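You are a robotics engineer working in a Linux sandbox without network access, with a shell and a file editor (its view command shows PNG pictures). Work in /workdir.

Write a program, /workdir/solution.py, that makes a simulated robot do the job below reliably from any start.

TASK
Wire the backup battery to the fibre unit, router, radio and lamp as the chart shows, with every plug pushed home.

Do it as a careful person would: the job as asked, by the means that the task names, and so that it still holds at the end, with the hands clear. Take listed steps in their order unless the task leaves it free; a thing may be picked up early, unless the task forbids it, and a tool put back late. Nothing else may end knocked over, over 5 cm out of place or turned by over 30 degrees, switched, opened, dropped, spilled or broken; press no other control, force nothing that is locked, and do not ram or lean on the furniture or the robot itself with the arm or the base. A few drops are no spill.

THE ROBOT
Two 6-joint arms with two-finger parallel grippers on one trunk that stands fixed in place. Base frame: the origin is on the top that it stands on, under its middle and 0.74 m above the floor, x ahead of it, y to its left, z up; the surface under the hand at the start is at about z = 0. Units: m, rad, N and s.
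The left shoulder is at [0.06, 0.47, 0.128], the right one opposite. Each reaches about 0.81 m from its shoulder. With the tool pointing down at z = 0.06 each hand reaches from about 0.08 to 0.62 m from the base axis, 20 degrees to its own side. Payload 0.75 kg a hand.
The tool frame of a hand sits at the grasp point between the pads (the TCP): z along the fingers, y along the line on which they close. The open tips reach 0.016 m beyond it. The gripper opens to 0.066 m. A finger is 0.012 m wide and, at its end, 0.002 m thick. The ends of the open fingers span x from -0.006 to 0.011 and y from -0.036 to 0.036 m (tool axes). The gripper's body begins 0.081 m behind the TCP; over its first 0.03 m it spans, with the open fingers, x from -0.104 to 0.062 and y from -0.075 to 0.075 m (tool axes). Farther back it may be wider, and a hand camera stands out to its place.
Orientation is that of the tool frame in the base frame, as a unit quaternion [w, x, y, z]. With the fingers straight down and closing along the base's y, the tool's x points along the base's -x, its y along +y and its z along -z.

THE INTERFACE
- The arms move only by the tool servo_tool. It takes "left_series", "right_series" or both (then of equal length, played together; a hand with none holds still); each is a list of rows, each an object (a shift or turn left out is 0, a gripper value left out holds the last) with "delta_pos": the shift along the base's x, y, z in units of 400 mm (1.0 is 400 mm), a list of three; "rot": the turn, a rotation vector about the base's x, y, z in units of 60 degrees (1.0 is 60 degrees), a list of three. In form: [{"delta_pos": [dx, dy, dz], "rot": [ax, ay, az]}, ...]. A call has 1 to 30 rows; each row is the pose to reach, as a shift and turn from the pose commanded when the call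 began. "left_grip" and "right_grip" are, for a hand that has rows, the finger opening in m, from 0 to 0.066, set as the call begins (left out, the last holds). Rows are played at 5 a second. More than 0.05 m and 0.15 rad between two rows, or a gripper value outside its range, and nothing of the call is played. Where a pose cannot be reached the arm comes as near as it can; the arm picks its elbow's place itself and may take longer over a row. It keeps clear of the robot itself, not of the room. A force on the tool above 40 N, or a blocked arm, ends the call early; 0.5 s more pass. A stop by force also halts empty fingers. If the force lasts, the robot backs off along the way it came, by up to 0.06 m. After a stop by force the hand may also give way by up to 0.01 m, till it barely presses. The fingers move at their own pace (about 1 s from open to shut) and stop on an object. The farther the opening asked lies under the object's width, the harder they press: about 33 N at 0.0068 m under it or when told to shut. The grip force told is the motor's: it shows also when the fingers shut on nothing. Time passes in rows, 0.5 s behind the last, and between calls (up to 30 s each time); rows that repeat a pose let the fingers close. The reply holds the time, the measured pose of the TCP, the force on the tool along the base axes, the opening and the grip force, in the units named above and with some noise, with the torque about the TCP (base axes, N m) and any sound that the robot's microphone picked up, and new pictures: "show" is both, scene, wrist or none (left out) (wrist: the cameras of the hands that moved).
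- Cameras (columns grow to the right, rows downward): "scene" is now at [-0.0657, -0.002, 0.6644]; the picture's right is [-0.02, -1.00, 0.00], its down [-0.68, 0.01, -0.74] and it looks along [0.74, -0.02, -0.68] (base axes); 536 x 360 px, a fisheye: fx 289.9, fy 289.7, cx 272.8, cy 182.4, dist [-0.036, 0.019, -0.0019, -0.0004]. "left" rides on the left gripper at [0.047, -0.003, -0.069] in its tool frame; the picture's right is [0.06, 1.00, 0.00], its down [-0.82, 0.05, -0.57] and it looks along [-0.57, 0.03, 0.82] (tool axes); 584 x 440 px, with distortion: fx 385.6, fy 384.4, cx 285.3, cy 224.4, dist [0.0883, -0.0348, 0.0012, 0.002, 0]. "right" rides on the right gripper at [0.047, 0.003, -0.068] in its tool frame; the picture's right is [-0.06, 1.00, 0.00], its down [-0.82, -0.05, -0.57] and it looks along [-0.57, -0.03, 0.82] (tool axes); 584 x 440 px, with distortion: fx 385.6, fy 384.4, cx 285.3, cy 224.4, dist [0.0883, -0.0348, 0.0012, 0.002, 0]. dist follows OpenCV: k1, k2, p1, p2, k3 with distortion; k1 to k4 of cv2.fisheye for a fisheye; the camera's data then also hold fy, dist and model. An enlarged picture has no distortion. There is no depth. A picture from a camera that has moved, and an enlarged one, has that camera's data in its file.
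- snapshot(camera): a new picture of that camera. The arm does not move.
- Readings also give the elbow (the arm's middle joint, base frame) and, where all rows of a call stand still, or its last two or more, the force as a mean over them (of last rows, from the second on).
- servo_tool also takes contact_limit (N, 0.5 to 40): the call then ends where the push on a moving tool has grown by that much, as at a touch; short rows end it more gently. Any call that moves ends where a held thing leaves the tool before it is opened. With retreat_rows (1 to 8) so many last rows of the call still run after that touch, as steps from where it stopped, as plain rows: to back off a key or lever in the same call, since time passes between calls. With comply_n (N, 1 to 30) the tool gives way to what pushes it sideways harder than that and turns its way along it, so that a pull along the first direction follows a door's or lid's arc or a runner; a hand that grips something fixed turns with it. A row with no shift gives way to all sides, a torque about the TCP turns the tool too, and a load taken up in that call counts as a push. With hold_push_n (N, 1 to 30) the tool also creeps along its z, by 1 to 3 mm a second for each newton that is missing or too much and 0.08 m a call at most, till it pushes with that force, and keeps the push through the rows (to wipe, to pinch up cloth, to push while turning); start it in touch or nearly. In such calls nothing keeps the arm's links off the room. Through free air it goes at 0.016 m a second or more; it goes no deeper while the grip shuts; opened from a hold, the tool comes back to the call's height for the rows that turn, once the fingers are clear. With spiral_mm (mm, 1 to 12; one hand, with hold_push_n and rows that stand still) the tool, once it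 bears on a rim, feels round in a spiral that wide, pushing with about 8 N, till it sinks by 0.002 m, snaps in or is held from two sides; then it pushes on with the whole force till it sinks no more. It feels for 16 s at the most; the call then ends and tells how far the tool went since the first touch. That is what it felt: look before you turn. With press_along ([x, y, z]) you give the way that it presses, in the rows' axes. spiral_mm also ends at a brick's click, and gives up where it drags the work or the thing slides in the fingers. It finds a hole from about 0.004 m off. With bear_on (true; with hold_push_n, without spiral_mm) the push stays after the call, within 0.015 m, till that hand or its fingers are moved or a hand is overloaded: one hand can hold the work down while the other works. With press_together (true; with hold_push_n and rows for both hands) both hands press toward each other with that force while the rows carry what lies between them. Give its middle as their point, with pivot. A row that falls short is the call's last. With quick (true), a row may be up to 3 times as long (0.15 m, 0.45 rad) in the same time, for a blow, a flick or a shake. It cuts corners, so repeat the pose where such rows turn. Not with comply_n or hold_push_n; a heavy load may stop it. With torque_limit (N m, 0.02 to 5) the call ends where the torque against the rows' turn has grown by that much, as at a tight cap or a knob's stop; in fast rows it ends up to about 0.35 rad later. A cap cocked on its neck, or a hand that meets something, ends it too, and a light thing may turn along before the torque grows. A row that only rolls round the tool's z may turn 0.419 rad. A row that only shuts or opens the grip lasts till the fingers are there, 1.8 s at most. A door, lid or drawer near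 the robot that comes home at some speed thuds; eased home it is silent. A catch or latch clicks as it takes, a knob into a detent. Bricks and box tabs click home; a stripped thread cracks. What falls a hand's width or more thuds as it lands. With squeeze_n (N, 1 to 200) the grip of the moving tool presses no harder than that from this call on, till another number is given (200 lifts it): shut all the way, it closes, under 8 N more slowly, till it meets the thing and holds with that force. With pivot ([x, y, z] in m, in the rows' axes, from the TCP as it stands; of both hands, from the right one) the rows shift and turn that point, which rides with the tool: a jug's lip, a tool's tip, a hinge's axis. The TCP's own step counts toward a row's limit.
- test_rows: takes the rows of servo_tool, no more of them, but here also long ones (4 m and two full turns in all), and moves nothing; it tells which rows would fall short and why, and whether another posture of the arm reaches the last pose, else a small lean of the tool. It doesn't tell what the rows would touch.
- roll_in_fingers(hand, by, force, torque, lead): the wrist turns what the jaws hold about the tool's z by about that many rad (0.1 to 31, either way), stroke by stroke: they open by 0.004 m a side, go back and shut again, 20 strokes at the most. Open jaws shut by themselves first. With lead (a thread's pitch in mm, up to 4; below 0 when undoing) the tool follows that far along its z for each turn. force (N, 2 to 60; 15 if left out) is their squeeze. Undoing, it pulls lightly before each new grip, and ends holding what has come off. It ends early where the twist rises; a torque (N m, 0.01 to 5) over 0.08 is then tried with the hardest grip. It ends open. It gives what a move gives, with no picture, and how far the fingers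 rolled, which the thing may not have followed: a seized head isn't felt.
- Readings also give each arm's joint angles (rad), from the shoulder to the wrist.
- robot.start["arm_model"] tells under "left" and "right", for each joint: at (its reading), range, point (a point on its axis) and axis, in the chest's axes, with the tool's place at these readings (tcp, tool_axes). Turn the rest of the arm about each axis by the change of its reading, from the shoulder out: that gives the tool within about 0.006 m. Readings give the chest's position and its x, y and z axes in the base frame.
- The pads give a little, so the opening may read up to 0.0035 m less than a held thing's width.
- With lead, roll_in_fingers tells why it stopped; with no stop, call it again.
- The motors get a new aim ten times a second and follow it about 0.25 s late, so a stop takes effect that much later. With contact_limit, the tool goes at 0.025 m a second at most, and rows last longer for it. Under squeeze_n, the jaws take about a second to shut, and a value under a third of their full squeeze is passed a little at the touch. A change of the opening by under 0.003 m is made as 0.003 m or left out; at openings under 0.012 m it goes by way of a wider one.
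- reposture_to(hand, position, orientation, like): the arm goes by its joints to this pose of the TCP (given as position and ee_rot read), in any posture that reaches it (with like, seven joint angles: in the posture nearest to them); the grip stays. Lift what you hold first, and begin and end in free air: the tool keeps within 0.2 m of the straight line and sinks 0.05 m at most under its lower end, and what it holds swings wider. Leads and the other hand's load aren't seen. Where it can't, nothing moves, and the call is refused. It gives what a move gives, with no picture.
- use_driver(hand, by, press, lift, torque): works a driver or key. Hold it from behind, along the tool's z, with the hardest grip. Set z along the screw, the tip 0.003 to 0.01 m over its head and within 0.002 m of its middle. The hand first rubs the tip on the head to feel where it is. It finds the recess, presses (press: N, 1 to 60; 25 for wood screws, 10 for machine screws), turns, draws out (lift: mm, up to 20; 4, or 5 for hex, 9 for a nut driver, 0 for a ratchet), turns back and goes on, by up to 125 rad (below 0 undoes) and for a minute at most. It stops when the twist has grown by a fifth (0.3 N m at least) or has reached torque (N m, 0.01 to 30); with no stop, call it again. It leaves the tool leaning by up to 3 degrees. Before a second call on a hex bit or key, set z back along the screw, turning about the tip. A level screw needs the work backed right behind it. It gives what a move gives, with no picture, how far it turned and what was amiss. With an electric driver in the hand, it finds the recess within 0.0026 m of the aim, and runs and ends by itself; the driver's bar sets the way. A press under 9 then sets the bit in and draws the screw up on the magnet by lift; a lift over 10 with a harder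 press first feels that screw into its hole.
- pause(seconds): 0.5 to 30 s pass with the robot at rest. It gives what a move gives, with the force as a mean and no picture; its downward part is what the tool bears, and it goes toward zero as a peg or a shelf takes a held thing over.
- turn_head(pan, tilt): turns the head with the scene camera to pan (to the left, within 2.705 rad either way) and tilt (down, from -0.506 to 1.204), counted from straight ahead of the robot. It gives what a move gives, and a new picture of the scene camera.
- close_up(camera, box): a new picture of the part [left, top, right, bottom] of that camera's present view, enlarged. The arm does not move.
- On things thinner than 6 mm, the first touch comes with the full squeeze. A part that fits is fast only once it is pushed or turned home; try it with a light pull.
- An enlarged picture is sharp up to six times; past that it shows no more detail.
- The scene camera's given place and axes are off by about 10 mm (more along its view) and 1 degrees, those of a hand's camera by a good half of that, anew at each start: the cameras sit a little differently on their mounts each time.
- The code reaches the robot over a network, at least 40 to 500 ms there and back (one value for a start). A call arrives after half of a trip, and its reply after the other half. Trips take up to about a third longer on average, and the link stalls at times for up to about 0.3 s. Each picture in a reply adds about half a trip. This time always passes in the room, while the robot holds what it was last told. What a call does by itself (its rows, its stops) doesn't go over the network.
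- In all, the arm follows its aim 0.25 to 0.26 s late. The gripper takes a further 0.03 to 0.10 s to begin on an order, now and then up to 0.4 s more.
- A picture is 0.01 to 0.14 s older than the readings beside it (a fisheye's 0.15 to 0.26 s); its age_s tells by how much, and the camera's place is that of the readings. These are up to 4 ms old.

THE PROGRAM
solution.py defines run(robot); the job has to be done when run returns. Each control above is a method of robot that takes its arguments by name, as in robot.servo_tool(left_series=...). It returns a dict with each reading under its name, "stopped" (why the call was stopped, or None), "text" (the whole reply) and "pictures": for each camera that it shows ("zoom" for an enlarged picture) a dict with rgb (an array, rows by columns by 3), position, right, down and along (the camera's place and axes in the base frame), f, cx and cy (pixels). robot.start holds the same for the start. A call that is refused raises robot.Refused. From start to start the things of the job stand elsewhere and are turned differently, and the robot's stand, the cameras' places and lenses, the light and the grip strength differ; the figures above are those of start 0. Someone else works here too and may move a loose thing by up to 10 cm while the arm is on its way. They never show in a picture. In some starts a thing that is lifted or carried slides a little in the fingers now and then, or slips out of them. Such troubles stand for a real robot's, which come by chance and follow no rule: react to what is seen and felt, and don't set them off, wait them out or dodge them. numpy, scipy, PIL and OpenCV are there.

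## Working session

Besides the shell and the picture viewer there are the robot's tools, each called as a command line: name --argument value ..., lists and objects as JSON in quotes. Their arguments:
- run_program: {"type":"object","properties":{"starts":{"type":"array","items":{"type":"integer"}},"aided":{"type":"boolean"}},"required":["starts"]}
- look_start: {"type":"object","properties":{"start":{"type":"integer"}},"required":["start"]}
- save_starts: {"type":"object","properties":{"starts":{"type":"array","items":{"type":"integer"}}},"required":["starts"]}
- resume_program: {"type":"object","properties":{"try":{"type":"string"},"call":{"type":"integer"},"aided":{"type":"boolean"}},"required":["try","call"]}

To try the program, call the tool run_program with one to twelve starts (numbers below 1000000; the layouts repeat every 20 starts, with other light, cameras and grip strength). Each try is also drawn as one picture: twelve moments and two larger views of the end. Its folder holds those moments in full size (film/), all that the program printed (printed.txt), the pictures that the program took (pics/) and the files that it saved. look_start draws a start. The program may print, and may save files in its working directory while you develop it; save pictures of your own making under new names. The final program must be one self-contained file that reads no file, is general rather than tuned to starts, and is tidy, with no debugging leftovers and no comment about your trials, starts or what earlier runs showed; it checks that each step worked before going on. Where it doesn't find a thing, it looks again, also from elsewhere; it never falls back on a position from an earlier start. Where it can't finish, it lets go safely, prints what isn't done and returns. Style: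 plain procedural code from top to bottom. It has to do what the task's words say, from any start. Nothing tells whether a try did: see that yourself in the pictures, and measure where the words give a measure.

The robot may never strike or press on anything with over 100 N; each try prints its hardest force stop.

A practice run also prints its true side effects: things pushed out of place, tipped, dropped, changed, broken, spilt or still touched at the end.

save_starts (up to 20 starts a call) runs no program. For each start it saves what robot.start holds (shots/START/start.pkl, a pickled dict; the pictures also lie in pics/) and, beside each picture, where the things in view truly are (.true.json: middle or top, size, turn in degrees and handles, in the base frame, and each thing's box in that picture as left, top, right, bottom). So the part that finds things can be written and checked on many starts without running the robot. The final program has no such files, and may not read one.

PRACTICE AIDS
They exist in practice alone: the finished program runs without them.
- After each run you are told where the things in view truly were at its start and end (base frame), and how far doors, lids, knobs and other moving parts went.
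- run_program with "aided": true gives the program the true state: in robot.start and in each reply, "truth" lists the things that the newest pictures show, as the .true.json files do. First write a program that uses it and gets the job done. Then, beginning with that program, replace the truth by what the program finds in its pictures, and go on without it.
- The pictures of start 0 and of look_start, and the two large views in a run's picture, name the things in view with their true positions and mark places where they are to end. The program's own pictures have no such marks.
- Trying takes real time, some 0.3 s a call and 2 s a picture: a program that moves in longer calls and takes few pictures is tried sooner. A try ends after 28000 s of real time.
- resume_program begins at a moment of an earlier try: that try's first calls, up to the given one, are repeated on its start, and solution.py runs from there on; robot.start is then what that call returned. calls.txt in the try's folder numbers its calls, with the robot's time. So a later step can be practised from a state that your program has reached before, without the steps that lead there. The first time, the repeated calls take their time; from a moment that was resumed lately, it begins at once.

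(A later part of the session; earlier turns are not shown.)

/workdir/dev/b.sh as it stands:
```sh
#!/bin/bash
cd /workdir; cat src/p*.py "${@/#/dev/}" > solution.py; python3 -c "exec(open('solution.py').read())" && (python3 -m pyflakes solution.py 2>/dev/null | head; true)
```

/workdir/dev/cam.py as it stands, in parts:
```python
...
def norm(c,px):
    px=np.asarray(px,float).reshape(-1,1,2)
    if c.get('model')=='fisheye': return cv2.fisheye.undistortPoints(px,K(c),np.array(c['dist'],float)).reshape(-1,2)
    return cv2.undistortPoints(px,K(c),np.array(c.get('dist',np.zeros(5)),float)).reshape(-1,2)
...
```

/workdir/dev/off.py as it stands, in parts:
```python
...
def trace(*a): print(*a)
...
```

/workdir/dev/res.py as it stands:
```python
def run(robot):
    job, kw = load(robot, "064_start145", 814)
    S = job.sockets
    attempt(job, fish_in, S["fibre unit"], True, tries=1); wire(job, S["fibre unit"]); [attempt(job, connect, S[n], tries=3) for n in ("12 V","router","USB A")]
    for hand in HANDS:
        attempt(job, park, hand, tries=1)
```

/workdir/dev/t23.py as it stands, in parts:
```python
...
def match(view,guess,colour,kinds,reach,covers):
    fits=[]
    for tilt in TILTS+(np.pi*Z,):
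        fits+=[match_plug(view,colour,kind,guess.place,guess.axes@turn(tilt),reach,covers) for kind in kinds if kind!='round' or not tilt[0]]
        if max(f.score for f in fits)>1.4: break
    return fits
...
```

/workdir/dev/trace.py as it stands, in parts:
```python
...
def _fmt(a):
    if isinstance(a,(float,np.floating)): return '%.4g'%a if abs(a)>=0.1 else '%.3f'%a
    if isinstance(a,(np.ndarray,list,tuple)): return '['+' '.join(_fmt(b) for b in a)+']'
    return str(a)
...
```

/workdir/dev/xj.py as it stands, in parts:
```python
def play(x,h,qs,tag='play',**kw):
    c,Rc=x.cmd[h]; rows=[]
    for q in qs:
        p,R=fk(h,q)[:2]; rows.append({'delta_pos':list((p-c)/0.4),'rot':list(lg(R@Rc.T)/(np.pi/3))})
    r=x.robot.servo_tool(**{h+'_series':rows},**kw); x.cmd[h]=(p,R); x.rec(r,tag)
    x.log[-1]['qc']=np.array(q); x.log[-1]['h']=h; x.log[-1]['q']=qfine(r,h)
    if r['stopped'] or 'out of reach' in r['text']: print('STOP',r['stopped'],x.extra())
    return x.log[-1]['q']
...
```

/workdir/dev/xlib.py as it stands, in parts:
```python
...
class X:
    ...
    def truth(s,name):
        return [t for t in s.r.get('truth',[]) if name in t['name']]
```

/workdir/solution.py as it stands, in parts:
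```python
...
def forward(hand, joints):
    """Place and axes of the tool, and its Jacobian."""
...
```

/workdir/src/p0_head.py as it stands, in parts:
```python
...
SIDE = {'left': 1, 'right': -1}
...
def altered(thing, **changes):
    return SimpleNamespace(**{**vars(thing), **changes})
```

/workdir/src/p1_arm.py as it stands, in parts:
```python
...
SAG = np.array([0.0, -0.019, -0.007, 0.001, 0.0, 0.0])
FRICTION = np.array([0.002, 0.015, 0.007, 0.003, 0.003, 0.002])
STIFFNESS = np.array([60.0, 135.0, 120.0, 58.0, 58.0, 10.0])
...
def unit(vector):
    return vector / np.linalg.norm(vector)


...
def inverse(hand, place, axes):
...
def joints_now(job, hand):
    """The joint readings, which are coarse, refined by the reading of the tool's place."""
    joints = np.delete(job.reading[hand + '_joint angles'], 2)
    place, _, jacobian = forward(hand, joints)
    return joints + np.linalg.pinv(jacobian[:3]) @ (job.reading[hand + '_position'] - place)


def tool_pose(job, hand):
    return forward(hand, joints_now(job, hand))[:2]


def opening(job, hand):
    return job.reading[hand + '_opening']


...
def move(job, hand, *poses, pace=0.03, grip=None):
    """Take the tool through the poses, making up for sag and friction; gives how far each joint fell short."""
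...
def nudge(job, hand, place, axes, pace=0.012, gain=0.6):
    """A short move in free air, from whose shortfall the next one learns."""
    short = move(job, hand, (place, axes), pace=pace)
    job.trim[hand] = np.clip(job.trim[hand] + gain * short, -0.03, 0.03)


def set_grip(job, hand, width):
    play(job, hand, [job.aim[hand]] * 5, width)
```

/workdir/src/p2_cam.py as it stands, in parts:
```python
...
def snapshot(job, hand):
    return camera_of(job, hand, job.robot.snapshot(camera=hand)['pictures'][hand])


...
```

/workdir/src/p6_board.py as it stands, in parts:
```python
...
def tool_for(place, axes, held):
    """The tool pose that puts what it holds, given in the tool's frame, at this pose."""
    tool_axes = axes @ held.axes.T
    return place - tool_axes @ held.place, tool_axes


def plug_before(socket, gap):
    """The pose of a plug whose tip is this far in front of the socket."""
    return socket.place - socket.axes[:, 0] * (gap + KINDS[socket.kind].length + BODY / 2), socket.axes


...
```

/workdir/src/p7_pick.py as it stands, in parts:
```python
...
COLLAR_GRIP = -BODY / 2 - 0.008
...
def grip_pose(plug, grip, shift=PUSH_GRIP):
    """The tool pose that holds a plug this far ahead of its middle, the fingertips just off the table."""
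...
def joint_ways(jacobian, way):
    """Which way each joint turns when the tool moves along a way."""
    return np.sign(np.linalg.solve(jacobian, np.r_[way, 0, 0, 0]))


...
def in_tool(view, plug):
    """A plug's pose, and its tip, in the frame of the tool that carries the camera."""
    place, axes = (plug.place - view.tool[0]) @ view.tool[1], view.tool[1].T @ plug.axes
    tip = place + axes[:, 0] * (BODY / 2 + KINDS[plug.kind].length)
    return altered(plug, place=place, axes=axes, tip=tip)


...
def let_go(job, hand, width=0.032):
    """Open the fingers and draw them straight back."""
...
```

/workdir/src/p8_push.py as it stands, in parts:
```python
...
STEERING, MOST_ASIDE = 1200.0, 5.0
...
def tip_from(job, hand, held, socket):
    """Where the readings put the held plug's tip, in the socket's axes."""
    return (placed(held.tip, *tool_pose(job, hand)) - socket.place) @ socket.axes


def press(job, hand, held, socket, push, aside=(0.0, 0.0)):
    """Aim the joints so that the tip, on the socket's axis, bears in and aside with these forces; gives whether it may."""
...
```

```bash
cd /workdir; grep -l "hold_push" runs/*/solution.py | head -20; grep -l "quick" runs/*/solution.py | head; ls dev | tr '\n' ' '; echo; grep -a "^ *50[45]\b" runs/067_start164/calls.txt | cut -c1-900
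```

```text
runs/016_start0/solution.py
a1.py a2.py a3.py a4.py a5.py a6.py a7.py a8.py b.sh ba.pkl ba.py bright.py cam.py d1.py d2.py d3.py d4.py dr.py driver.py e1.py e10.py e11.py e12.py e13.py e2.py e3.py e4.py e5.py e6.py e7.py e8.py e9.py fits0.pkl fits1.pkl fr.py hang.py kin.py kin2.py look.py looks43.pkl looks44.pkl mk.sh mkset.py mont.py off.py pc.py plot.py pv.py res.py res.sh sd.py se.py set_031_start1.pkl set_a.pkl sf.py sm.sh strips.pkl sub.py sv.py sw.py sx.py t1.py t10.py t11.py t12.py t13.py t14.py t15.py t16.py t17.py t18.py t19.py t2.py t20.py t21.py t22.py t23.py t24.py t25.py t26.py t27.py t28.py t29.py t3.py t30.py t31.py t32.py t33.py t34.py t35.py t36.py t37.py t38.py t39.py t4.py t40.py t41.py t42.py t43.py t44.py t45.py t46.py t47.py t48.py t49.py t5.py t50.py t51.py t52.py t53.py t54.py t55.py t56.py t57.py t58.py t6.py t60.py t61.py t62.py t63.py t64.py t65.py t66.py t67.py t7.py t8.py t9.py tr.sh trace.py xj.py xlib.py xvis.py 
504 954.2 s servo_tool
505 955.7 s servo_tool
```

```bash
cd /workdir; cat > dev/t62.py <<'E'
import sys,glob,re,ast
for pat in sys.argv[1:]:
  for d in sorted(glob.glob('/workdir/runs/%s*'%pat)):
    try: L=open(d+'/truth.txt').read().splitlines()
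    except: continue
    last={}
    for l in L:
        for m in re.finditer(r'([a-z][a-z ]+) (\[[^\]]*\]) y(-?\d+) t(\d+)',l):
            c=ast.literal_eval(m[2])
            if abs(c[2]-0.042)<0.004 and c[0]<0.36: last[(m[1].strip(),round(c[1]/0.09) if m[1].split()[0] in('blue','yellow') else 0)]=(c,m[3],m[4])
    v=sorted(last.items(),key=lambda kv:kv[1][0][1])
    print(d.split('/')[-1],' '.join('%s%s:%d/%s'%(k[0][0],k[0].split()[1][0],round(c[0]*1000),y) for k,(c,y,t) in v))
E
python3 dev/t62.py 053 058 064 067
```

```text
053_start100 yr:329/90 br:329/89 yr:330/89 br:334/89 br:329/90 wf:330/92 of:330/89 ws:331/91 or:329/90
053_start101 yr:329/90 br:329/91 yr:330/88 yr:330/88 br:329/90 wf:330/89 of:330/90 ws:331/91 or:329/90
053_start102 yr:329/90 br:329/90 yr:329/89 br:330/92 wf:330/87 of:330/90 ws:331/92 or:329/90
053_start103 yr:329/90 br:329/90 yr:343/91 yr:329/90 br:329/90 wf:330/92 of:330/89 ws:331/91 or:330/90
053_start104 yr:279/90 yr:354/27 yr:280/89 br:279/90 br:279/90 wf:280/89 of:280/87 ws:281/90 or:280/92
053_start105 yr:329/90 br:330/90 yr:329/90 br:329/90 wf:330/89 of:330/-89 ws:331/92 or:329/-90
053_start106 yr:329/90 br:329/89 yr:330/89 yr:329/89 br:329/90 wf:330/92 of:330/88 ws:331/90 or:329/90
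053_start107 yr:329/90 br:329/89 yr:329/89 yr:329/89 br:329/90 wf:330/89 of:330/89 ws:331/91 or:329/90
053_start108 yr:329/90 br:329/88 yr:330/88 yr:330/89 br:329/90 wf:330/91 of:330/90 ws:331/90 or:329/90
053_start109 yr:329/90 br:329/91 yr:330/88 yr:330/89 br:329/90 wf:330/88 of:330/89 ws:331/92 or:329/90
058_start120 yr:329/90 br:333/88 br:329/89 yr:330/88 br:329/90 wf:330/90 of:330/88 ws:331/92 or:329/90
058_start121 yr:329/89 br:329/90 yr:330/88 yr:330/89 br:329/92 wf:330/90 of:330/90 ws:331/91 or:329/90
058_start122 yr:329/90 br:329/90 yr:330/89 br:329/90 wf:330/90 of:330/89 ws:331/90 or:329/90
058_start123 yr:329/90 br:329/90 yr:338/90 yr:329/89 br:329/90 wf:330/89 of:330/89 ws:331/92 or:329/90
058_start124 yr:279/90 br:283/90 br:279/89 yr:327/165 yr:280/89 br:297/90 br:279/90 wf:280/93 of:280/88 ws:316/90 or:279/91
058_start125 yr:329/90 br:329/90 yr:329/89 br:329/91 wf:330/88 of:330/94 ws:331/92 or:329/91
058_start126 yr:329/90 br:330/91 yr:330/88 yr:329/89 br:329/90 wf:330/94 of:330/89 ws:331/90 or:329/90
058_start127 yr:329/90 br:329/90 yr:333/89 yr:329/90 br:329/90 wf:330/88 of:330/90 ws:331/89 or:329/90
058_start128 yr:329/90 br:329/88 yr:330/88 yr:330/88 br:329/93 wf:330/87 of:330/89 ws:331/92 or:329/89
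058_start129 yr:329/89 br:329/90 yr:330/88 yr:330/88 br:329/90 wf:330/91 of:330/90 ws:331/88 or:329/90
064_start140 yr:329/90 br:334/89 br:329/89 yr:330/89 br:330/87 br:330/90 wf:330/92 of:330/88 ws:331/92 or:329/90
064_start141 yr:329/90 br:329/91 yr:330/88 yr:330/89 br:329/91 wf:330/89 of:330/90 ws:331/92 or:329/90
064_start142 yr:329/90 br:329/90 yr:330/88 br:329/90 wf:330/86 of:330/89 ws:331/93 or:329/90
064_start143 yr:329/89 br:329/90 yr:334/89 yr:329/90 br:329/90 wf:330/89 of:330/-90 ws:331/93 or:329/-90
064_start144 yr:279/90 br:280/88 yr:325/165 yr:279/89 br:284/88 br:279/90 wf:281/94 of:280/91 ws:281/93 or:279/90
064_start145 br:329/90 yr:329/89 br:329/90 wf:330/88 of:330/-87 ws:331/87 or:329/-90
064_start146 yr:329/90 br:330/92 yr:329/88 yr:329/89 br:330/88 wf:330/89 of:330/91 ws:331/92 or:329/90
064_start147 yr:329/90 br:329/90 yr:329/89 yr:329/89 br:330/90 wf:330/89 of:330/89 ws:331/92 or:329/90
064_start148 yr:329/89 br:329/89 yr:330/88 yr:330/89 br:329/90 wf:330/89 of:330/90 ws:331/92 or:329/90
064_start149 yr:329/90 br:329/91 yr:330/89 yr:330/89 br:329/90 wf:330/89 of:330/90 ws:331/93 or:329/90
067_start160 yr:329/98 br:342/90 br:329/90 yr:330/89 br:334/90 br:329/90 wf:330/88 of:330/89 ws:331/91 or:329/90
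067_start161 yr:329/89 br:329/91 yr:330/88 yr:330/89 br:329/90 wf:330/90 of:330/90 ws:331/92 or:329/90
067_start162 yr:329/90 br:329/89 yr:329/89 br:329/91 wf:331/85 of:330/89 ws:331/92 or:329/90
067_start163 yr:329/90 br:329/89 yr:330/88 yr:330/88 br:329/91 wf:330/89 of:330/89 ws:331/91 or:329/90
067_start164 yr:279/90 yr:325/166 yr:279/89 wf:282/95 of:280/89 ws:281/93 or:279/90
067_start165 yr:329/90 br:329/89 yr:329/90 br:329/90 wf:330/88 of:330/-87 ws:331/93 or:329/-90
067_start166 yr:329/90 br:330/91 yr:330/89 yr:330/89 br:329/90 wf:330/89 of:330/91 ws:331/91 or:329/-88
067_start167 yr:329/90 br:330/89 yr:339/91 yr:329/90 br:329/91 wf:330/88 of:330/89 ws:331/92 or:329/90
067_start168 yr:329/90 br:329/90 yr:330/88 yr:330/89 br:330/90 wf:330/89 of:330/90 ws:331/93 or:329/90
067_start169 yr:329/89 br:329/91 yr:329/89 yr:329/89 br:329/90 wf:330/89 of:330/90 ws:331/92 or:329/90
```

```bash
cd /workdir; grep -n -B8 -A8 "hold_push" runs/016_start0/solution.py | tail -40 | cut -c1-260; tail -25 runs/016_start0/printed.txt | cut -c1-260
```

```text
157-    x.by(h,[0,0,0.004],grip=0.0,hold=6,tag='shut'); x.snap(h)
158-    print([(t['name'],t['centre'],t['yaw'],t['tilt']) for t in x.truth(col) if 'plug' in t['name']])
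159-    return yaw
160-def tr(x,col): print('TRUTH',[(t['name'],t['centre'],t.get('yaw'),t.get('tilt')) for t in x.truth(col) if 'plug' in t['name']])
161-def run(robot):
162-    x=X(robot); x.rec(robot.pause(seconds=0.5))
163-    h='right'
164-    x.by(h,[0,0.001,-0.003],hold=2); x.zoom(h,[200,170,380,305]); tr(x,'white')
165:    r=x.by(h,[0,0,0],hold=10,hold_push_n=18,press_along=[-1,0,0],spiral_mm=5); print(r['text']); x.zoom(h,[200,170,380,305]); tr(x,'white')
166:    r=x.by(h,[0,0,0],hold=20,hold_push_n=18,press_along=[-1,0,0]); print(r['text']); x.zoom(h,[200,170,380,305]); tr(x,'white')
167-    x.save()
left_position: [0.4194, 0.3502, 0.1929]
left_ee_rot: [-0.009, 0.0, 1.0, 0.004]
left_contact_force: [0.9, 0.2, -0.2]
left_mean force: [0.4, -0.21, -0.05]
left_moment: [0.0, -0.01, 0.03]
left_opening: 0.066
left_grasp_force: 0.0
left_joint angles: [0.321, 0.082, 0.0, 1.587, 0.0, 1.492, 0.321]
left_elbow: [0.1401, 0.4431, 0.4219]
right_position: [0.3366, 0.0036, 0.054]
right_ee_rot: [-0.023, 0.997, -0.04, -0.06]
right_contact_force: [-8.7, -12.8, -5.7]
right_mean force: [8.89, 10.44, 1.79]
right_moment: [0.24, -0.15, -0.05]
right_opening: 0.0161
right_grasp_force: 32.9
right_joint angles: [0.997, 0.792, 0.0, 0.927, 0.127, 1.445, -2.082]
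right_elbow: [0.1989, -0.256, 0.2961]
right joints allow a turn about the tool's z of: [5.061, -0.873]
chest position: [-0.0001, 0.0, 0.1282]
chest axes: [[1.0, 0.0, 0.0], [0.0, 1.0, 0.0], [0.0, 0.0, 1.0]]
head pan, tilt: [-0.021, 0.744]
stops so far: 2, the hardest at 40 N
stopped in row 4 (right hand): the force on the tool passed its limit at 40 N (the readings are from after the stop); the commanded pose is now the measured one
TRUTH [('white flat plug', [0.335, 0.003, 0.044], 85.0, 85), ('white small flat plug', [0.548, 0.226, 0.005], 26.0, 90)]
```

```bash
cd /workdir; cat > dev/t70.py <<'E'
exec(open('/workdir/solution.py').read())
np.set_printoptions(precision=3,suppress=True,linewidth=200)
D=np.loadtxt('/workdir/runs/067_start164/servo.txt')
for r in D:
    if 440<=r[0]<=455 or 467<=r[0]<=472 or 484<=r[0]<=489:
        h='left' if r[1]>0 else 'right'
        aim,q=r[3:9],r[9:15]
        print(int(r[0]),int(r[2]),(forward(h,aim)[0]-forward(h,q)[0])*1000,aim-q,r[15:18],r[18:21])
E
python3 dev/t70.py
```

```text
440 0 [-20.949 -12.822  18.918] [ 0.039 -0.031 -0.005  0.021  0.007 -0.   ] [ 16.6 -15.8  -1.5] [ 0.15  0.03 -0.01]
443 0 [-36.076 -17.307  16.843] [ 0.067 -0.027 -0.003  0.027  0.014 -0.005] [ 3.9  8.6 -7.8] [-0.33 -0.45  0.13]
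446 0 [-50.507 -20.762  15.718] [ 0.092 -0.029  0.007  0.035  0.015 -0.006] [ 25.7 -17.7  -0.4] [ 0.05 -0.02  0.01]
449 0 [-64.291 -23.795  12.275] [ 0.116 -0.018  0.002  0.043  0.028 -0.008] [18.4 -1.9 -3.2] [-0.29 -0.46  0.16]
452 1 [-76.203 -26.663   8.69 ] [ 0.137 -0.011  0.004  0.05   0.028 -0.009] [-8.7 14.7 -4.8] [-0.3  -0.2   0.06]
455 0 [-0.135 -4.969 19.513] [ 0.004 -0.032 -0.011  0.004  0.002 -0.007] [-8.8 13.7 -8.3] [-0.21 -0.19  0.18]
467 0 [ 0.679 -2.771 17.425] [ 0.002 -0.032 -0.003 -0.     0.002  0.006] [ 3.7 -5.9  0.3] [-0.13 -0.01  0.09]
468 0 [-27.299 -11.471  13.444] [ 0.051 -0.028  0.005  0.015  0.018 -0.002] [ 14.6 -11.4  -0.1] [-0.05 -0.22  0.15]
469 0 [-45.129 -17.296  11.221] [ 0.085 -0.022  0.003  0.018  0.03  -0.005] [19.  -9.4  0. ] [-0.19 -0.11  0.24]
470 0 [-65.887 -22.967   9.74 ] [ 0.122 -0.022  0.01   0.029  0.035 -0.006] [22.5 -8.3 -0.1] [-0.26 -0.16  0.35]
471 1 [-80.801 -26.955   7.969] [ 0.149 -0.018  0.011  0.038  0.04  -0.002] [-3.4  2.9 -0.1] [-0.03 -0.16  0.07]
472 0 [ 0.218 -6.323 18.1  ] [ 0.007 -0.028 -0.012  0.001  0.    -0.012] [ 1.1 -1.2 -0.3] [0.02 0.24 0.01]
484 0 [ 0.919 -2.862 16.929] [ 0.001 -0.031 -0.004  0.002  0.003 -0.006] [ 4.2 -7.8  0. ] [-0.11  0.    0.13]
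485 0 [-28.792 -14.805  13.102] [ 0.057 -0.022 -0.004  0.015  0.017  0.004] [10.7 -5.4  0. ] [-0.02 -0.11  0.15]
486 0 [-48.572 -20.428  10.46 ] [ 0.092 -0.019  0.002  0.025  0.024  0.002] [16.4 -3.3  0.4] [-0.23 -0.24  0.25]
487 0 [-67.908 -24.863   7.422] [ 0.126 -0.015  0.008  0.034  0.03  -0.004] [17.2  3.9  0.1] [-0.4  -0.34  0.39]
488 1 [-81.815 -27.42    4.302] [ 0.15  -0.011  0.012  0.041  0.035 -0.003] [-4.2  1.3  0.9] [-0.02 -0.13  0.03]
489 0 [ 0.461 -5.495 16.315] [ 0.005 -0.025 -0.011  0.002  0.001 -0.009] [-4.5  6.5 -0.5] [-0.2  -0.18  0.19]
```

```bash
cd /workdir; cat > dev/e20.py <<'E'

def tell(job,hand,tag):
    r=job.robot.snapshot(camera=hand)
    print(tag,[(t['centre'],t['yaw'],t['tilt']) for t in r['truth'] if t['name']=='white flat plug'],job.reading[hand+'_position'],job.reading[hand+'_contact_force'],job.reading.get(hand+'_mean force'),job.reading['stopped'],job.reading.get('heard'),job.reading['time_s'])
def exp1(job,kw):
    hand,held,seen='left',kw.held,kw.seen
    tell(job,hand,'start')
    for p in (6,10,13): press(job,hand,held,seen,p,(1.0,0)); tell(job,hand,p)
    J=forward(hand,joints_now(job,hand))[2][:3]; way=unit(J@((J.T@seen.axes[:,0])/STIFFNESS)); print(way)
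    for n in (18,22,26):
        job.reading=job.robot.servo_tool(left_series=[{}]*15,hold_push_n=n,press_along=way.tolist(),bear_on=True)
        print(job.reading['text'].split('head pan')[1]); tell(job,hand,('hold',n))
    job.aim[hand]=joints_now(job,hand)+SAG
    raise SystemExit
E
sed -i 's/    raise SystemExit//' dev/e20.py
printf 'def run(robot):\n    job, kw = load(robot, "067_start164", 484)\n    exp1(job,kw)\n' > dev/res.py; bash dev/b.sh trace.py e20.py res.py
```

```text
(no output)
```

resume_program --try "067_start164" --call 484 --aided true

```text
start 164: the program ran to its end; ended at 938 s after 13 calls; force stops 0; side effects: bk blue lead a on the floor; bk blue lead b on the floor; bk white lead a is still touched; bk white lead is still touched; picture: runs/068_start164/film.png
truly, at the start (base frame, m): yellow lead middle [0.344, 0.04, 0.004]; yellow round plug middle [0.351, 0.283, 0.006], turned -8.0 degrees; yellow round plug middle [0.315, -0.199, 0.006], turned 165.0 degrees; blue lead middle [0.494, 0.003, 0.003]; blue round plug middle [0.578, 0.229, 0.006], turned -31.0 degrees; blue round plug middle [0.458, -0.24, 0.006], turned 174.0 degrees; white lead middle [0.538, 0.033, 0.003]; white flat plug middle [0.523, -0.201, 0.005], turned 165.0 degrees; white small flat plug middle [0.531, 0.268, 0.005], turned -13.0 degrees; orange lead middle [0.336, 0.113, 0.003]; orange flat plug middle [0.378, -0.128, 0.006], turned -160.0 degrees; orange round plug middle [0.324, 0.356, 0.006], turned -4.0 degrees
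truly, at the end (base frame, m): yellow lead middle [0.387, -0.218, 0.019]; yellow round plug middle [0.279, -0.095, 0.042], turned 89.0 degrees; yellow round plug middle [0.279, -0.37, 0.042], turned 90.0 degrees; white lead middle [0.396, 0.17, 0.01]; white flat plug middle [0.281, 0.007, 0.04], turned 95.0 degrees; white small flat plug middle [0.372, 0.401, 0.005], turned 26.0 degrees; orange lead middle [0.333, 0.012, 0.003]; orange flat plug middle [0.396, -0.219, 0.005], turned -142.0 degrees
start [([0.282, 0.007, 0.043], 96.0, 87)] [0.3025, 0.0147, 0.0434] [4.2, -7.8, 0.0] [5.82, -8.71, -0.95] None None 921.5
6 [([0.282, 0.007, 0.043], 96.0, 87)] [0.3026, 0.0146, 0.0437] [11.9, -7.0, 0.6] None None None 923.5
10 [([0.282, 0.007, 0.043], 96.0, 86)] [0.3027, 0.0147, 0.0437] [20.9, -10.7, 0.4] None None None 925.5
13 [([0.282, 0.007, 0.043], 96.0, 86)] [0.3027, 0.0148, 0.0437] [19.2, -4.9, 0.4] None None None 927.5
[-0.94843304 -0.25347072 -0.19033486]
, tilt: [-0.026, 0.848]
stops so far: 2
('hold', 18) [([0.282, 0.007, 0.043], 96.0, 86)] [0.3027, 0.0148, 0.0437] [25.9, -11.4, 0.4] [25.69, -10.37, -0.1] None None 931.5
, tilt: [-0.026, 0.848]
stops so far: 3
stopped in row 5 (left hand): the arm was blocked; the commanded pose is now the measured one
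('hold', 22) [([0.282, 0.007, 0.043], 96.0, 88)] [0.302, 0.0146, 0.0434] [-4.3, 4.0, -0.7] [27.55, -11.97, 1.23] stopped in row 5 (left hand): the arm was blocked; the commanded pose is now the measured one None 933.4
, tilt: [-0.026, 0.848]
stops so far: 4
stopped in row 15 (left hand): the arm was blocked; the commanded pose is now the measured one
('hold', 26) [([0.281, 0.007, 0.04], 95.0, 95)] [0.2997, 0.0144, 0.039] [-3.6, 3.7, 0.3] [15.92, -7.36, 2.36] stopped in row 15 (left hand): the arm was blocked; the commanded pose is now the measured one None 937.6
```

```bash
cd /workdir; cat > dev/t71.py <<'E'
import sys,glob,re
want=sys.argv[1]
for pat in sys.argv[2:]:
  for d in sorted(glob.glob('/workdir/runs/%s*'%pat)):
    s=None; out={}; gap=0
    for l in open(d+'/trace.txt',errors='ignore'):
        m=re.search(r'== connect (.*) [\d.]+$',l)
        if m: s=m[1]
        m=re.search(r' sight .* gap (\S+) \[(\S+) (\S+) (\S+)\]',l)
        if m:
            gap=float(m[1]); pit=float(m[3]); yaw=float(m[4])
            if insp: out.setdefault(s,[]).append('I%.1f(%.0f,%.0f)'%(gap,pit,yaw))
        insp=' inspect ' in l
        m=re.search(r' drive (\d+)',l)
        if m and int(m[1])>5: out.setdefault(s,[]).append('%s:%.1f'%(m[1],gap))
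        if 'HEARD' in l: out.setdefault(s,[]).append('*')
        m=re.search(r'  behind (\d+)',l)
        if m and int(m[1])>6: out.setdefault(s,[]).append('b'+m[1])
        if 'press stopped' in l: out.setdefault(s,[]).append('X' if 'blocked' in l else 'F')
    for k,v in out.items():
        if re.match(want,k): print(d[-3:],k,' '.join(v)[:170])
E
python3 dev/t71.py USB 064 067
```

```text
140 USB A 8:4.2 11:1.0 F 14:0.9 I1.0(1,1) b10 b14 b17 X I0.1(1,3) I1.1(-3,-3) b10 b14 b17 X I0.1(1,2) I0.0(1,2)
140 USB B 8:2.5 11:-0.5 14:-0.5 I-0.3(1,1) I0.6(-3,-2) I0.6(-3,-2)
141 USB A 8:4.2 11:0.8 14:-0.5 F 17:-0.4 I-0.2(2,1) I0.7(-1,-1)
141 USB B 8:4.1 11:-0.1 14:1.3 F 17:1.3 I-0.3(0,0) I0.1(-2,0)
142 USB A 8:4.0 11:1.3 F 14:1.3 I1.1(-1,1) I2.3(-6,0) b10 b14 b17 X I0.0(1,-3) I1.2(-4,-3) I1.6(-7,-1) b10 b14 b17 X I-0.2(0,-3) I-0.1(0,-3)
142 USB B 8:4.3 11:4.0 14:3.9 X 17:4.0 I4.1(5,2) I5.3(1,1) I6.3(-1,1) b10 b14 b17 X I0.3(-1,0) I0.6(-1,0) I0.6(-1,0)
143 USB A 8:3.6 11:3.5 14:2.8 X 17:2.8 I3.0(1,1) I3.5(-1,5) b10 b14 b17 X I0.9(-4,-2) I0.9(-4,-1)
143 USB B 8:7.0 11:4.5 14:0.1 F 17:-0.1 I-0.2(-2,-1) I-0.1(-3,-0)
144 USB A 8:4.3 11:3.2 14:3.2 X 17:0.4 I0.5(0,-0) I1.4(-4,-5) b10 b14 b17 X I0.1(0,3) I0.1(-0,3)
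144 USB B 8:4.1 11:-0.2 14:-0.3 I-0.4(-0,0) I0.7(-4,1) I0.6(-4,1)
145 USB A 8:3.3 11:3.1 14:-0.3 F 17:-0.3 I-0.5(3,-1) I0.3(-1,-2) I0.3(-1,-2) I0.3(-1,-2) I0.3(-1,-2)
145 USB B 8:3.9 11:1.5 F 14:1.5 I1.5(0,1) b10 b14 b17 X I0.1(1,3) I1.0(-3,4) I1.0(-3,4) I1.0(-3,4) I1.0(-3,4)
146 USB A 8:4.0 11:3.8 14:2.4 X 17:1.8 I1.8(1,2) b10 b14 b17 X I0.1(1,3) I1.0(-2,-1)
146 USB B 8:4.2 11:3.9 14:-0.3 F 17:-0.3 I-0.2(1,1) I0.2(-1,1)
147 USB A 8:4.5 11:3.4 14:-0.5 X 17:-0.4 I-0.2(1,0) I0.6(-2,-1)
147 USB B 8:4.5 11:-0.2 14:-0.6 I-0.5(1,0) I0.1(-2,-1)
148 USB A 8:4.4 11:3.3 14:-0.4 F 17:-0.6 I-0.3(2,1) I0.6(-2,-1)
148 USB B 8:4.1 11:1.5 14:-0.6 F 17:-0.5 I-0.3(0,0) I0.1(-2,0)
149 USB A 8:3.8 11:-0.4 14:-0.4 I-0.2(2,1) I0.7(-3,-1)
149 USB B 8:4.6 11:3.5 14:-0.4 F 17:-0.4 I-0.4(1,0) I0.1(-1,0)
160 USB A 8:4.1 11:3.6 14:3.2 X 17:3.1 I3.5(2,2) b10 b14 b17 X I1.8(1,3) b10 * b14 X I-0.1(0,2) I0.5(-2,-1)
160 USB B 8:3.8 * 11:-0.4 14:-0.4 I-0.3(0,1) I0.3(-2,-1)
161 USB A 8:5.4 11:3.2 14:3.0 X 17:2.9 I3.1(1,2) b10 b14 * b17 X I0.4(-1,1) I0.9(-4,-0)
161 USB B 8:3.3 * 11:-0.6 14:-0.6 I-0.4(1,0) I0.1(-2,0)
162 USB A 8:4.0 11:1.7 14:1.6 F 17:1.7 I1.3(-0,1) b10 b14 b17 X I0.9(0,-4) I1.8(-4,-4) b10 b14 b17 X I0.7(0,-4) I0.8(0,-4)
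162 USB B 8:5.9 11:5.9 14:5.8 X 17:5.9 8:5.6 11:5.6 F 14:5.7 I5.7(3,1) b10 b14 * b17 X I0.2(0,1) I0.7(-1,-0) I0.7(-2,-0)
163 USB A 8:4.6 11:0.4 14:-0.8 I-0.4(0,0) I0.5(-3,-1)
163 USB B 8:4.8 11:4.3 * 14:-0.6 F 17:-0.5 I-0.5(0,-0) I0.0(-2,-1)
164 USB A 8:2.7 11:2.7 14:2.7 X 17:1.5 I2.1(-0,-0) b10 b14 b17 X I1.2(-1,4) b10 b14 b17 X I1.2(-0,4) b10 b14 b17 X I1.2(-1,4) I2.5(-5,-2) b10 b14 b17 X I1.1(-1,3)
164 USB B 8:5.6 11:1.3 14:-0.6 F 17:-0.4 I-0.1(-2,0) I0.3(-4,-1)
165 USB A 8:3.3 * 11:0.2 F 14:-0.2 I-0.2(2,-0) I0.4(-1,-3)
165 USB B 8:4.4 11:3.6 14:3.4 X 17:3.4 I3.4(1,1) I6.3(-6,-4) b10 b14 * b17 X I0.2(0,1) I0.9(-3,3)
166 USB A 8:4.5 11:3.7 14:3.2 X 17:1.6 I1.8(0,3) b10 * b14 b17 X I-0.0(-0,1) I0.7(-3,-0)
166 USB B 8:4.7 11:4.5 14:4.6 17:2.7 I2.5(-5,-1) * b10 b14 b17 b20 X I0.2(1,1) I0.3(-0,2)
167 USB A 8:4.2 11:3.3 14:3.0 * X 17:-0.4 I-0.2(1,1) I0.6(-3,-1)
167 USB B 8:3.4 11:3.3 * 14:-0.4 F 17:-0.4 I-0.5(1,-0) I0.1(-2,-1)
168 USB A 8:3.3 11:-0.3 14:-3.4 I-0.3(1,0) I0.6(-3,-1)
168 USB B 8:3.1 * 11:-0.5 14:-0.6 I-0.4(1,0) I0.1(-1,0)
169 USB A 8:3.8 * 11:-0.6 F 14:-0.6 I-0.4(1,0) I0.5(-3,-1)
169 USB B 8:3.6 * 11:-0.5 14:-0.6 I-0.4(1,0) I0.1(-2,0)
```

```bash
cd /workdir; cat > dev/e20.py <<'E'

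def tell(job,hand,tag,name='white flat plug'):
    r=job.robot.snapshot(camera=hand)
    print(tag,[(t['centre'],t['yaw'],t['tilt']) for t in r['truth'] if t['name']==name],job.reading[hand+'_position'],job.reading[hand+'_contact_force'],'off %.1f'%(1000*np.linalg.norm(forward(hand,job.aim[hand])[0]-tool_pose(job,hand)[0])),str(job.reading['stopped'])[:50],job.reading.get('heard'),r.get('heard'))
def press2(job, hand, held, socket, push, aside=(0.0, 0.0), way=X):
    place, axes = tool_for(*plug_before(socket, -tip_from(job, hand, held, socket)[0] - 0.0001 * min(push, 10)), held)
    joints = inverse(hand, place, axes)
    jacobian = forward(hand, joints)[2]
    job.way[hand] = joint_ways(jacobian, socket.axes @ way)
    for push in np.arange(push,0,-0.25):
        force=socket.axes @ np.r_[push, aside]
        torques = jacobian.T @ np.r_[force, np.cross(axes @ held.tip, force)]
        aim = joints + SAG + job.trim[hand] + FRICTION * job.way[hand] + torques / STIFFNESS
        if np.linalg.norm(forward(hand,aim)[0]-tool_pose(job,hand)[0])<0.074: break
    try:
        play(job, hand, list(np.linspace(job.aim[hand], aim, 5)[1:]) + [aim])
    except Setback:
        pass
    return push
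def exp1(job,kw):
    hand,held,seen=kw.seen.hand,kw.held,kw.seen
    tell(job,hand,'start')
    for p in (6,10,14): press(job,hand,held,seen,p,(0,0)); tell(job,hand,p)
    for way in (Y,-Y,Z,-Z,Y,-Y):
        p=press2(job,hand,held,seen,20,3*way[1:],way); tell(job,hand,(p,way))
    press(job,hand,held,seen,0.0); tell(job,hand,0)
E
bash dev/b.sh trace.py e20.py res.py; grep -a -n "behind 0\.\|inspect USB A" runs/067_start162/trace.txt | cut -c1-150
```

```text
277:459 796 inspect USB A {'hand': 'right', 'facing': 180, 'pitch': 18, 'roll': 0, 'lean': 20, 'cost': np.float64(36.626543429795724)} 0.9636 [11.03 2
279:466 809 behind 0.006 [0.3922 0.2594 0.4697]
287:476 826 inspect USB A {'hand': 'right', 'facing': 180, 'pitch': 18, 'roll': 0, 'lean': 20, 'cost': np.float64(36.626543429795724)} 0.9756 [11.26 2
420:688 1178 behind 0.006 [-0.5041 0.025 0.3203]
492:792 1344 inspect USB A {'hand': 'right', 'facing': 180, 'pitch': 18, 'roll': 0, 'lean': 20, 'cost': np.float64(36.626543429795724)} 0.9781 [11.07 
494:799 1358 behind 0.006 [0.5 -1.841 2.05]
502:809 1375 inspect USB A {'hand': 'right', 'facing': 180, 'pitch': 18, 'roll': 0, 'lean': 20, 'cost': np.float64(36.626543429795724)} 0.9699 [11.43 
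526:841 1431 inspect USB A {'hand': 'right', 'facing': 180, 'pitch': 18, 'roll': 0, 'lean': 20, 'cost': np.float64(36.626543429795724)} 0.9723 [11.11 
```

resume_program --try "067_start164" --call 484 --aided true

```text
start 164: the program ran to its end; ended at 942 s after 21 calls; force stops 2, the hardest at 40 N; side effects: bk blue lead a on the floor; bk blue lead b on the floor; bk white lead a is still touched; bk white lead is still touched; picture: runs/069_start164/film.png
truly, at the start (base frame, m): yellow lead middle [0.344, 0.04, 0.004]; yellow round plug middle [0.351, 0.283, 0.006], turned -8.0 degrees; yellow round plug middle [0.315, -0.199, 0.006], turned 165.0 degrees; blue lead middle [0.494, 0.003, 0.003]; blue round plug middle [0.578, 0.229, 0.006], turned -31.0 degrees; blue round plug middle [0.458, -0.24, 0.006], turned 174.0 degrees; white lead middle [0.538, 0.033, 0.003]; white flat plug middle [0.523, -0.201, 0.005], turned 165.0 degrees; white small flat plug middle [0.531, 0.268, 0.005], turned -13.0 degrees; orange lead middle [0.336, 0.113, 0.003]; orange flat plug middle [0.378, -0.128, 0.006], turned -160.0 degrees; orange round plug middle [0.324, 0.356, 0.006], turned -4.0 degrees
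truly, at the end (base frame, m): yellow lead middle [0.387, -0.218, 0.019]; yellow round plug middle [0.279, -0.095, 0.042], turned 89.0 degrees; yellow round plug middle [0.279, -0.37, 0.042], turned 90.0 degrees; white lead middle [0.395, 0.169, 0.011]; white flat plug middle [0.281, 0.007, 0.041], turned 95.0 degrees; white small flat plug middle [0.372, 0.401, 0.005], turned 26.0 degrees; orange lead middle [0.333, 0.012, 0.003]; orange flat plug middle [0.396, -0.219, 0.005], turned -142.0 degrees
start [([0.282, 0.007, 0.043], 96.0, 87)] [0.3025, 0.0147, 0.0434] [4.2, -7.8, 0.0] off 17.2 None None None
6 [([0.282, 0.007, 0.043], 96.0, 87)] [0.3026, 0.0147, 0.0437] [10.1, -5.9, 0.6] off 31.8 None None None
10 [([0.282, 0.007, 0.043], 96.0, 86)] [0.3027, 0.0147, 0.0438] [17.0, -7.7, 0.4] off 48.4 None None None
14 [([0.282, 0.007, 0.043], 96.0, 86)] [0.3028, 0.0148, 0.0438] [23.7, -10.4, 0.2] off 65.8 None None None
(np.float64(14.75), array([0., 1., 0.])) [([0.282, 0.007, 0.042], 96.0, 91)] [0.3029, 0.0149, 0.0404] [16.9, 4.6, 3.8] off 73.4 None None None
(np.float64(17.25), array([-0., -1., -0.])) [([0.282, 0.007, 0.042], 96.0, 91)] [0.3021, 0.0147, 0.041] [-4.1, 3.0, 0.7] off 12.5 stopped in row 5 (left hand): the force on the too None None
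(np.float64(15.0), array([0., 0., 1.])) [([0.282, 0.007, 0.043], 96.0, 88)] [0.3027, 0.0145, 0.042] [21.2, -4.7, -1.4] off 73.6 None None None
(np.float64(16.0), array([-0., -0., -1.])) [([0.281, 0.007, 0.04], 95.0, 95)] [0.302, 0.0148, 0.0374] [20.0, -3.3, 13.2] off 72.4 None None None
(np.float64(14.75), array([0., 1., 0.])) [([0.281, 0.007, 0.04], 95.0, 95)] [0.3015, 0.0145, 0.0379] [-3.5, 3.5, -0.3] off 12.5 stopped in row 5 (left hand): the arm was blocked; None None
(np.float64(17.0), array([-0., -1., -0.])) [([0.281, 0.007, 0.041], 95.0, 94)] [0.3015, 0.0144, 0.0383] [-3.3, 2.9, -0.2] off 12.5 stopped in row 5 (left hand): the force on the too None None
0 [([0.281, 0.007, 0.041], 95.0, 94)] [0.3017, 0.0139, 0.0388] [2.5, -3.9, -0.3] off 22.4 None None None
```

```bash
cd /workdir; cat > dev/e21.py <<'E'

def tell(job,hand,tag,colour='white'):
    r=job.robot.snapshot(camera=hand)
    print(_fmt(tag),[(t['centre'],t['yaw'],t['tilt']) for t in r['truth'] if t['name']==colour+' flat plug'],job.reading[hand+'_contact_force'],'off %.0f'%(1000*np.linalg.norm(forward(hand,job.aim[hand])[0]-tool_pose(job,hand)[0])),str(job.reading['stopped'])[28:50],job.reading.get('heard'),r.get('heard'))
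def push_from_behind(job, seen):
    hand, inwards = seen.hand, seen.axes[:, 0]
    straight = altered(seen.plug, place=seen.place + inwards * ((seen.plug.place - seen.place) @ inwards), axes=seen.axes)
    place, axes = grip_pose(straight, altered(seen.grip, roll=seen.grip.lean), COLLAR_GRIP)
    place = place + axes[:, 2] * 0.004
    tell(job,hand,'before',seen.colour)
    set_grip(job, hand, 0.03)
    move(job, hand, (place - inwards * 0.01 - axes[:, 2] * 0.015, axes), (place - inwards * 0.01, axes), pace=0.004)
    for short in (0.006, 0.003, 0.0, 0.0, 0.0, 0.0):
        nudge(job, hand, place - inwards * short, axes, pace=0.001, gain=0.5)
        if np.linalg.norm(tool_pose(job, hand)[0] - place) < 0.002:
            break
    held = in_tool(SimpleNamespace(tool=(place, axes)), straight)
    job.holding, job.snapped = 'plugged', False
    set_grip(job, hand, 0.0)
    tell(job,hand,('shut',opening(job,hand),tip_from(job, hand, held, seen)*1000),seen.colour)
    aside = np.array([BIAS*SIDE[hand],0])
    for push in (6, 9, 12, 14, 17, 20, 23, 26):
        aside = np.clip(aside - STEERING * tip_from(job, hand, held, seen)[1:] * [0.7, 0.3], -8, 8)
        ok=press(job, hand, held, seen, push, aside)
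        tell(job,hand,(push,aside,tip_from(job, hand, held, seen)*1000),seen.colour)
        if not ok:
            break
    press(job, hand, held, seen, 0.0)
    let_go(job, hand, 0.026)
    tell(job,hand,'end',seen.colour)
BIAS=3.0
E
printf 'def run(robot):\n    job, kw = load(robot, "067_start164", 458)\n    for _ in range(3):\n        if connect(job, job.sockets["USB A"]): break\n' > dev/res.py; bash dev/b.sh trace.py e21.py res.py
```

```text
(no output)
```

resume_program --try "067_start164" --call 458 --aided true

```text
start 164: the program ran to its end; ended at 947 s after 55 calls; force stops 0; side effects: bk blue lead a on the floor; bk blue lead b on the floor; picture: runs/070_start164/film.png
truly, at the start (base frame, m): yellow lead middle [0.344, 0.04, 0.004]; yellow round plug middle [0.351, 0.283, 0.006], turned -8.0 degrees; yellow round plug middle [0.315, -0.199, 0.006], turned 165.0 degrees; blue lead middle [0.494, 0.003, 0.003]; blue round plug middle [0.578, 0.229, 0.006], turned -31.0 degrees; blue round plug middle [0.458, -0.24, 0.006], turned 174.0 degrees; white lead middle [0.538, 0.033, 0.003]; white flat plug middle [0.523, -0.201, 0.005], turned 165.0 degrees; white small flat plug middle [0.531, 0.268, 0.005], turned -13.0 degrees; orange lead middle [0.336, 0.113, 0.003]; orange flat plug middle [0.378, -0.128, 0.006], turned -160.0 degrees; orange round plug middle [0.324, 0.356, 0.006], turned -4.0 degrees
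truly, at the end (base frame, m): yellow lead middle [0.387, -0.218, 0.019]; yellow round plug middle [0.279, -0.095, 0.042], turned 89.0 degrees; yellow round plug middle [0.279, -0.37, 0.042], turned 90.0 degrees; white lead middle [0.395, 0.17, 0.012]; white flat plug middle [0.28, 0.006, 0.043], turned 94.0 degrees; white small flat plug middle [0.371, 0.401, 0.005], turned 27.0 degrees; orange lead middle [0.333, 0.012, 0.003]; orange flat plug middle [0.396, -0.219, 0.005], turned -142.0 degrees
before [([0.283, 0.006, 0.043], 91.0, 87)] [0.4, -1.6, 3.2] off 5  None None
[shut 0.006 [7.918 1.419 1.183]] [([0.283, 0.006, 0.043], 92.0, 87)] [8.7, -10.8, -0.6] off 19  None None
[6 [1.808 -0.4257] [7.792 1.413 1.004]] [([0.283, 0.006, 0.043], 92.0, 87)] [16.1, -10.8, 0.5] off 33  None None
[9 [0.6205 -0.7874] [7.936 0.2651 -0.1947]] [([0.282, 0.007, 0.043], 94.0, 88)] [16.8, -8.2, -0.2] off 44  None None
[12 [0.3979 -0.7173] [8.971 -0.6561 0.080]] [([0.282, 0.007, 0.043], 96.0, 88)] [20.5, -10.3, 0.0] off 56  None None
[14 [0.9491 -0.7461] [8.977 -0.7072 0.1181]] [([0.282, 0.007, 0.043], 96.0, 88)] [29.5, -17.3, -0.6] off 66  None None
[17 [1.543 -0.7886] [9.3 -0.4282 0.5802]] [([0.282, 0.007, 0.043], 96.0, 88)] [-3.4, 1.9, -0.2] off 12 : the arm was blocked; None None
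end [([0.282, 0.007, 0.043], 95.0, 87)] [0.9, -3.3, -5.1] off 22  None None
before [([0.282, 0.007, 0.043], 95.0, 87)] [1.2, -0.3, 3.6] off 5  None None
[shut 0.005 [8.484 -0.5404 0.4796]] [([0.282, 0.007, 0.043], 96.0, 87)] [3.6, -5.4, 0.1] off 18  None None
[6 [3.454 -0.1727] [8.282 0.059 0.645]] [([0.282, 0.007, 0.043], 95.0, 86)] [13.6, -4.2, 0.0] off 38  None None
[9 [3.404 -0.4048] [8.269 0.431 0.7432]] [([0.282, 0.006, 0.043], 95.0, 86)] [17.9, -6.6, 0.4] off 50  None None
[12 [3.042 -0.6724] [9.31 0.5771 0.8141]] [([0.281, 0.006, 0.043], 95.0, 86)] [22.2, -7.0, -0.6] off 60  snap None
[14 [2.558 -0.9654] [9.66 0.8901 0.5401]] [([0.28, 0.007, 0.043], 95.0, 87)] [20.0, -4.2, -0.1] off 68  None None
[17 [1.81 -1.16] [9.987 1.025 1.179]] [([0.28, 0.006, 0.043], 95.0, 87)] [-3.4, 1.3, -0.5] off 12 : the arm was blocked; None None
end [([0.28, 0.006, 0.043], 94.0, 87)] [0.7, -1.8, -6.1] off 23  None None
```

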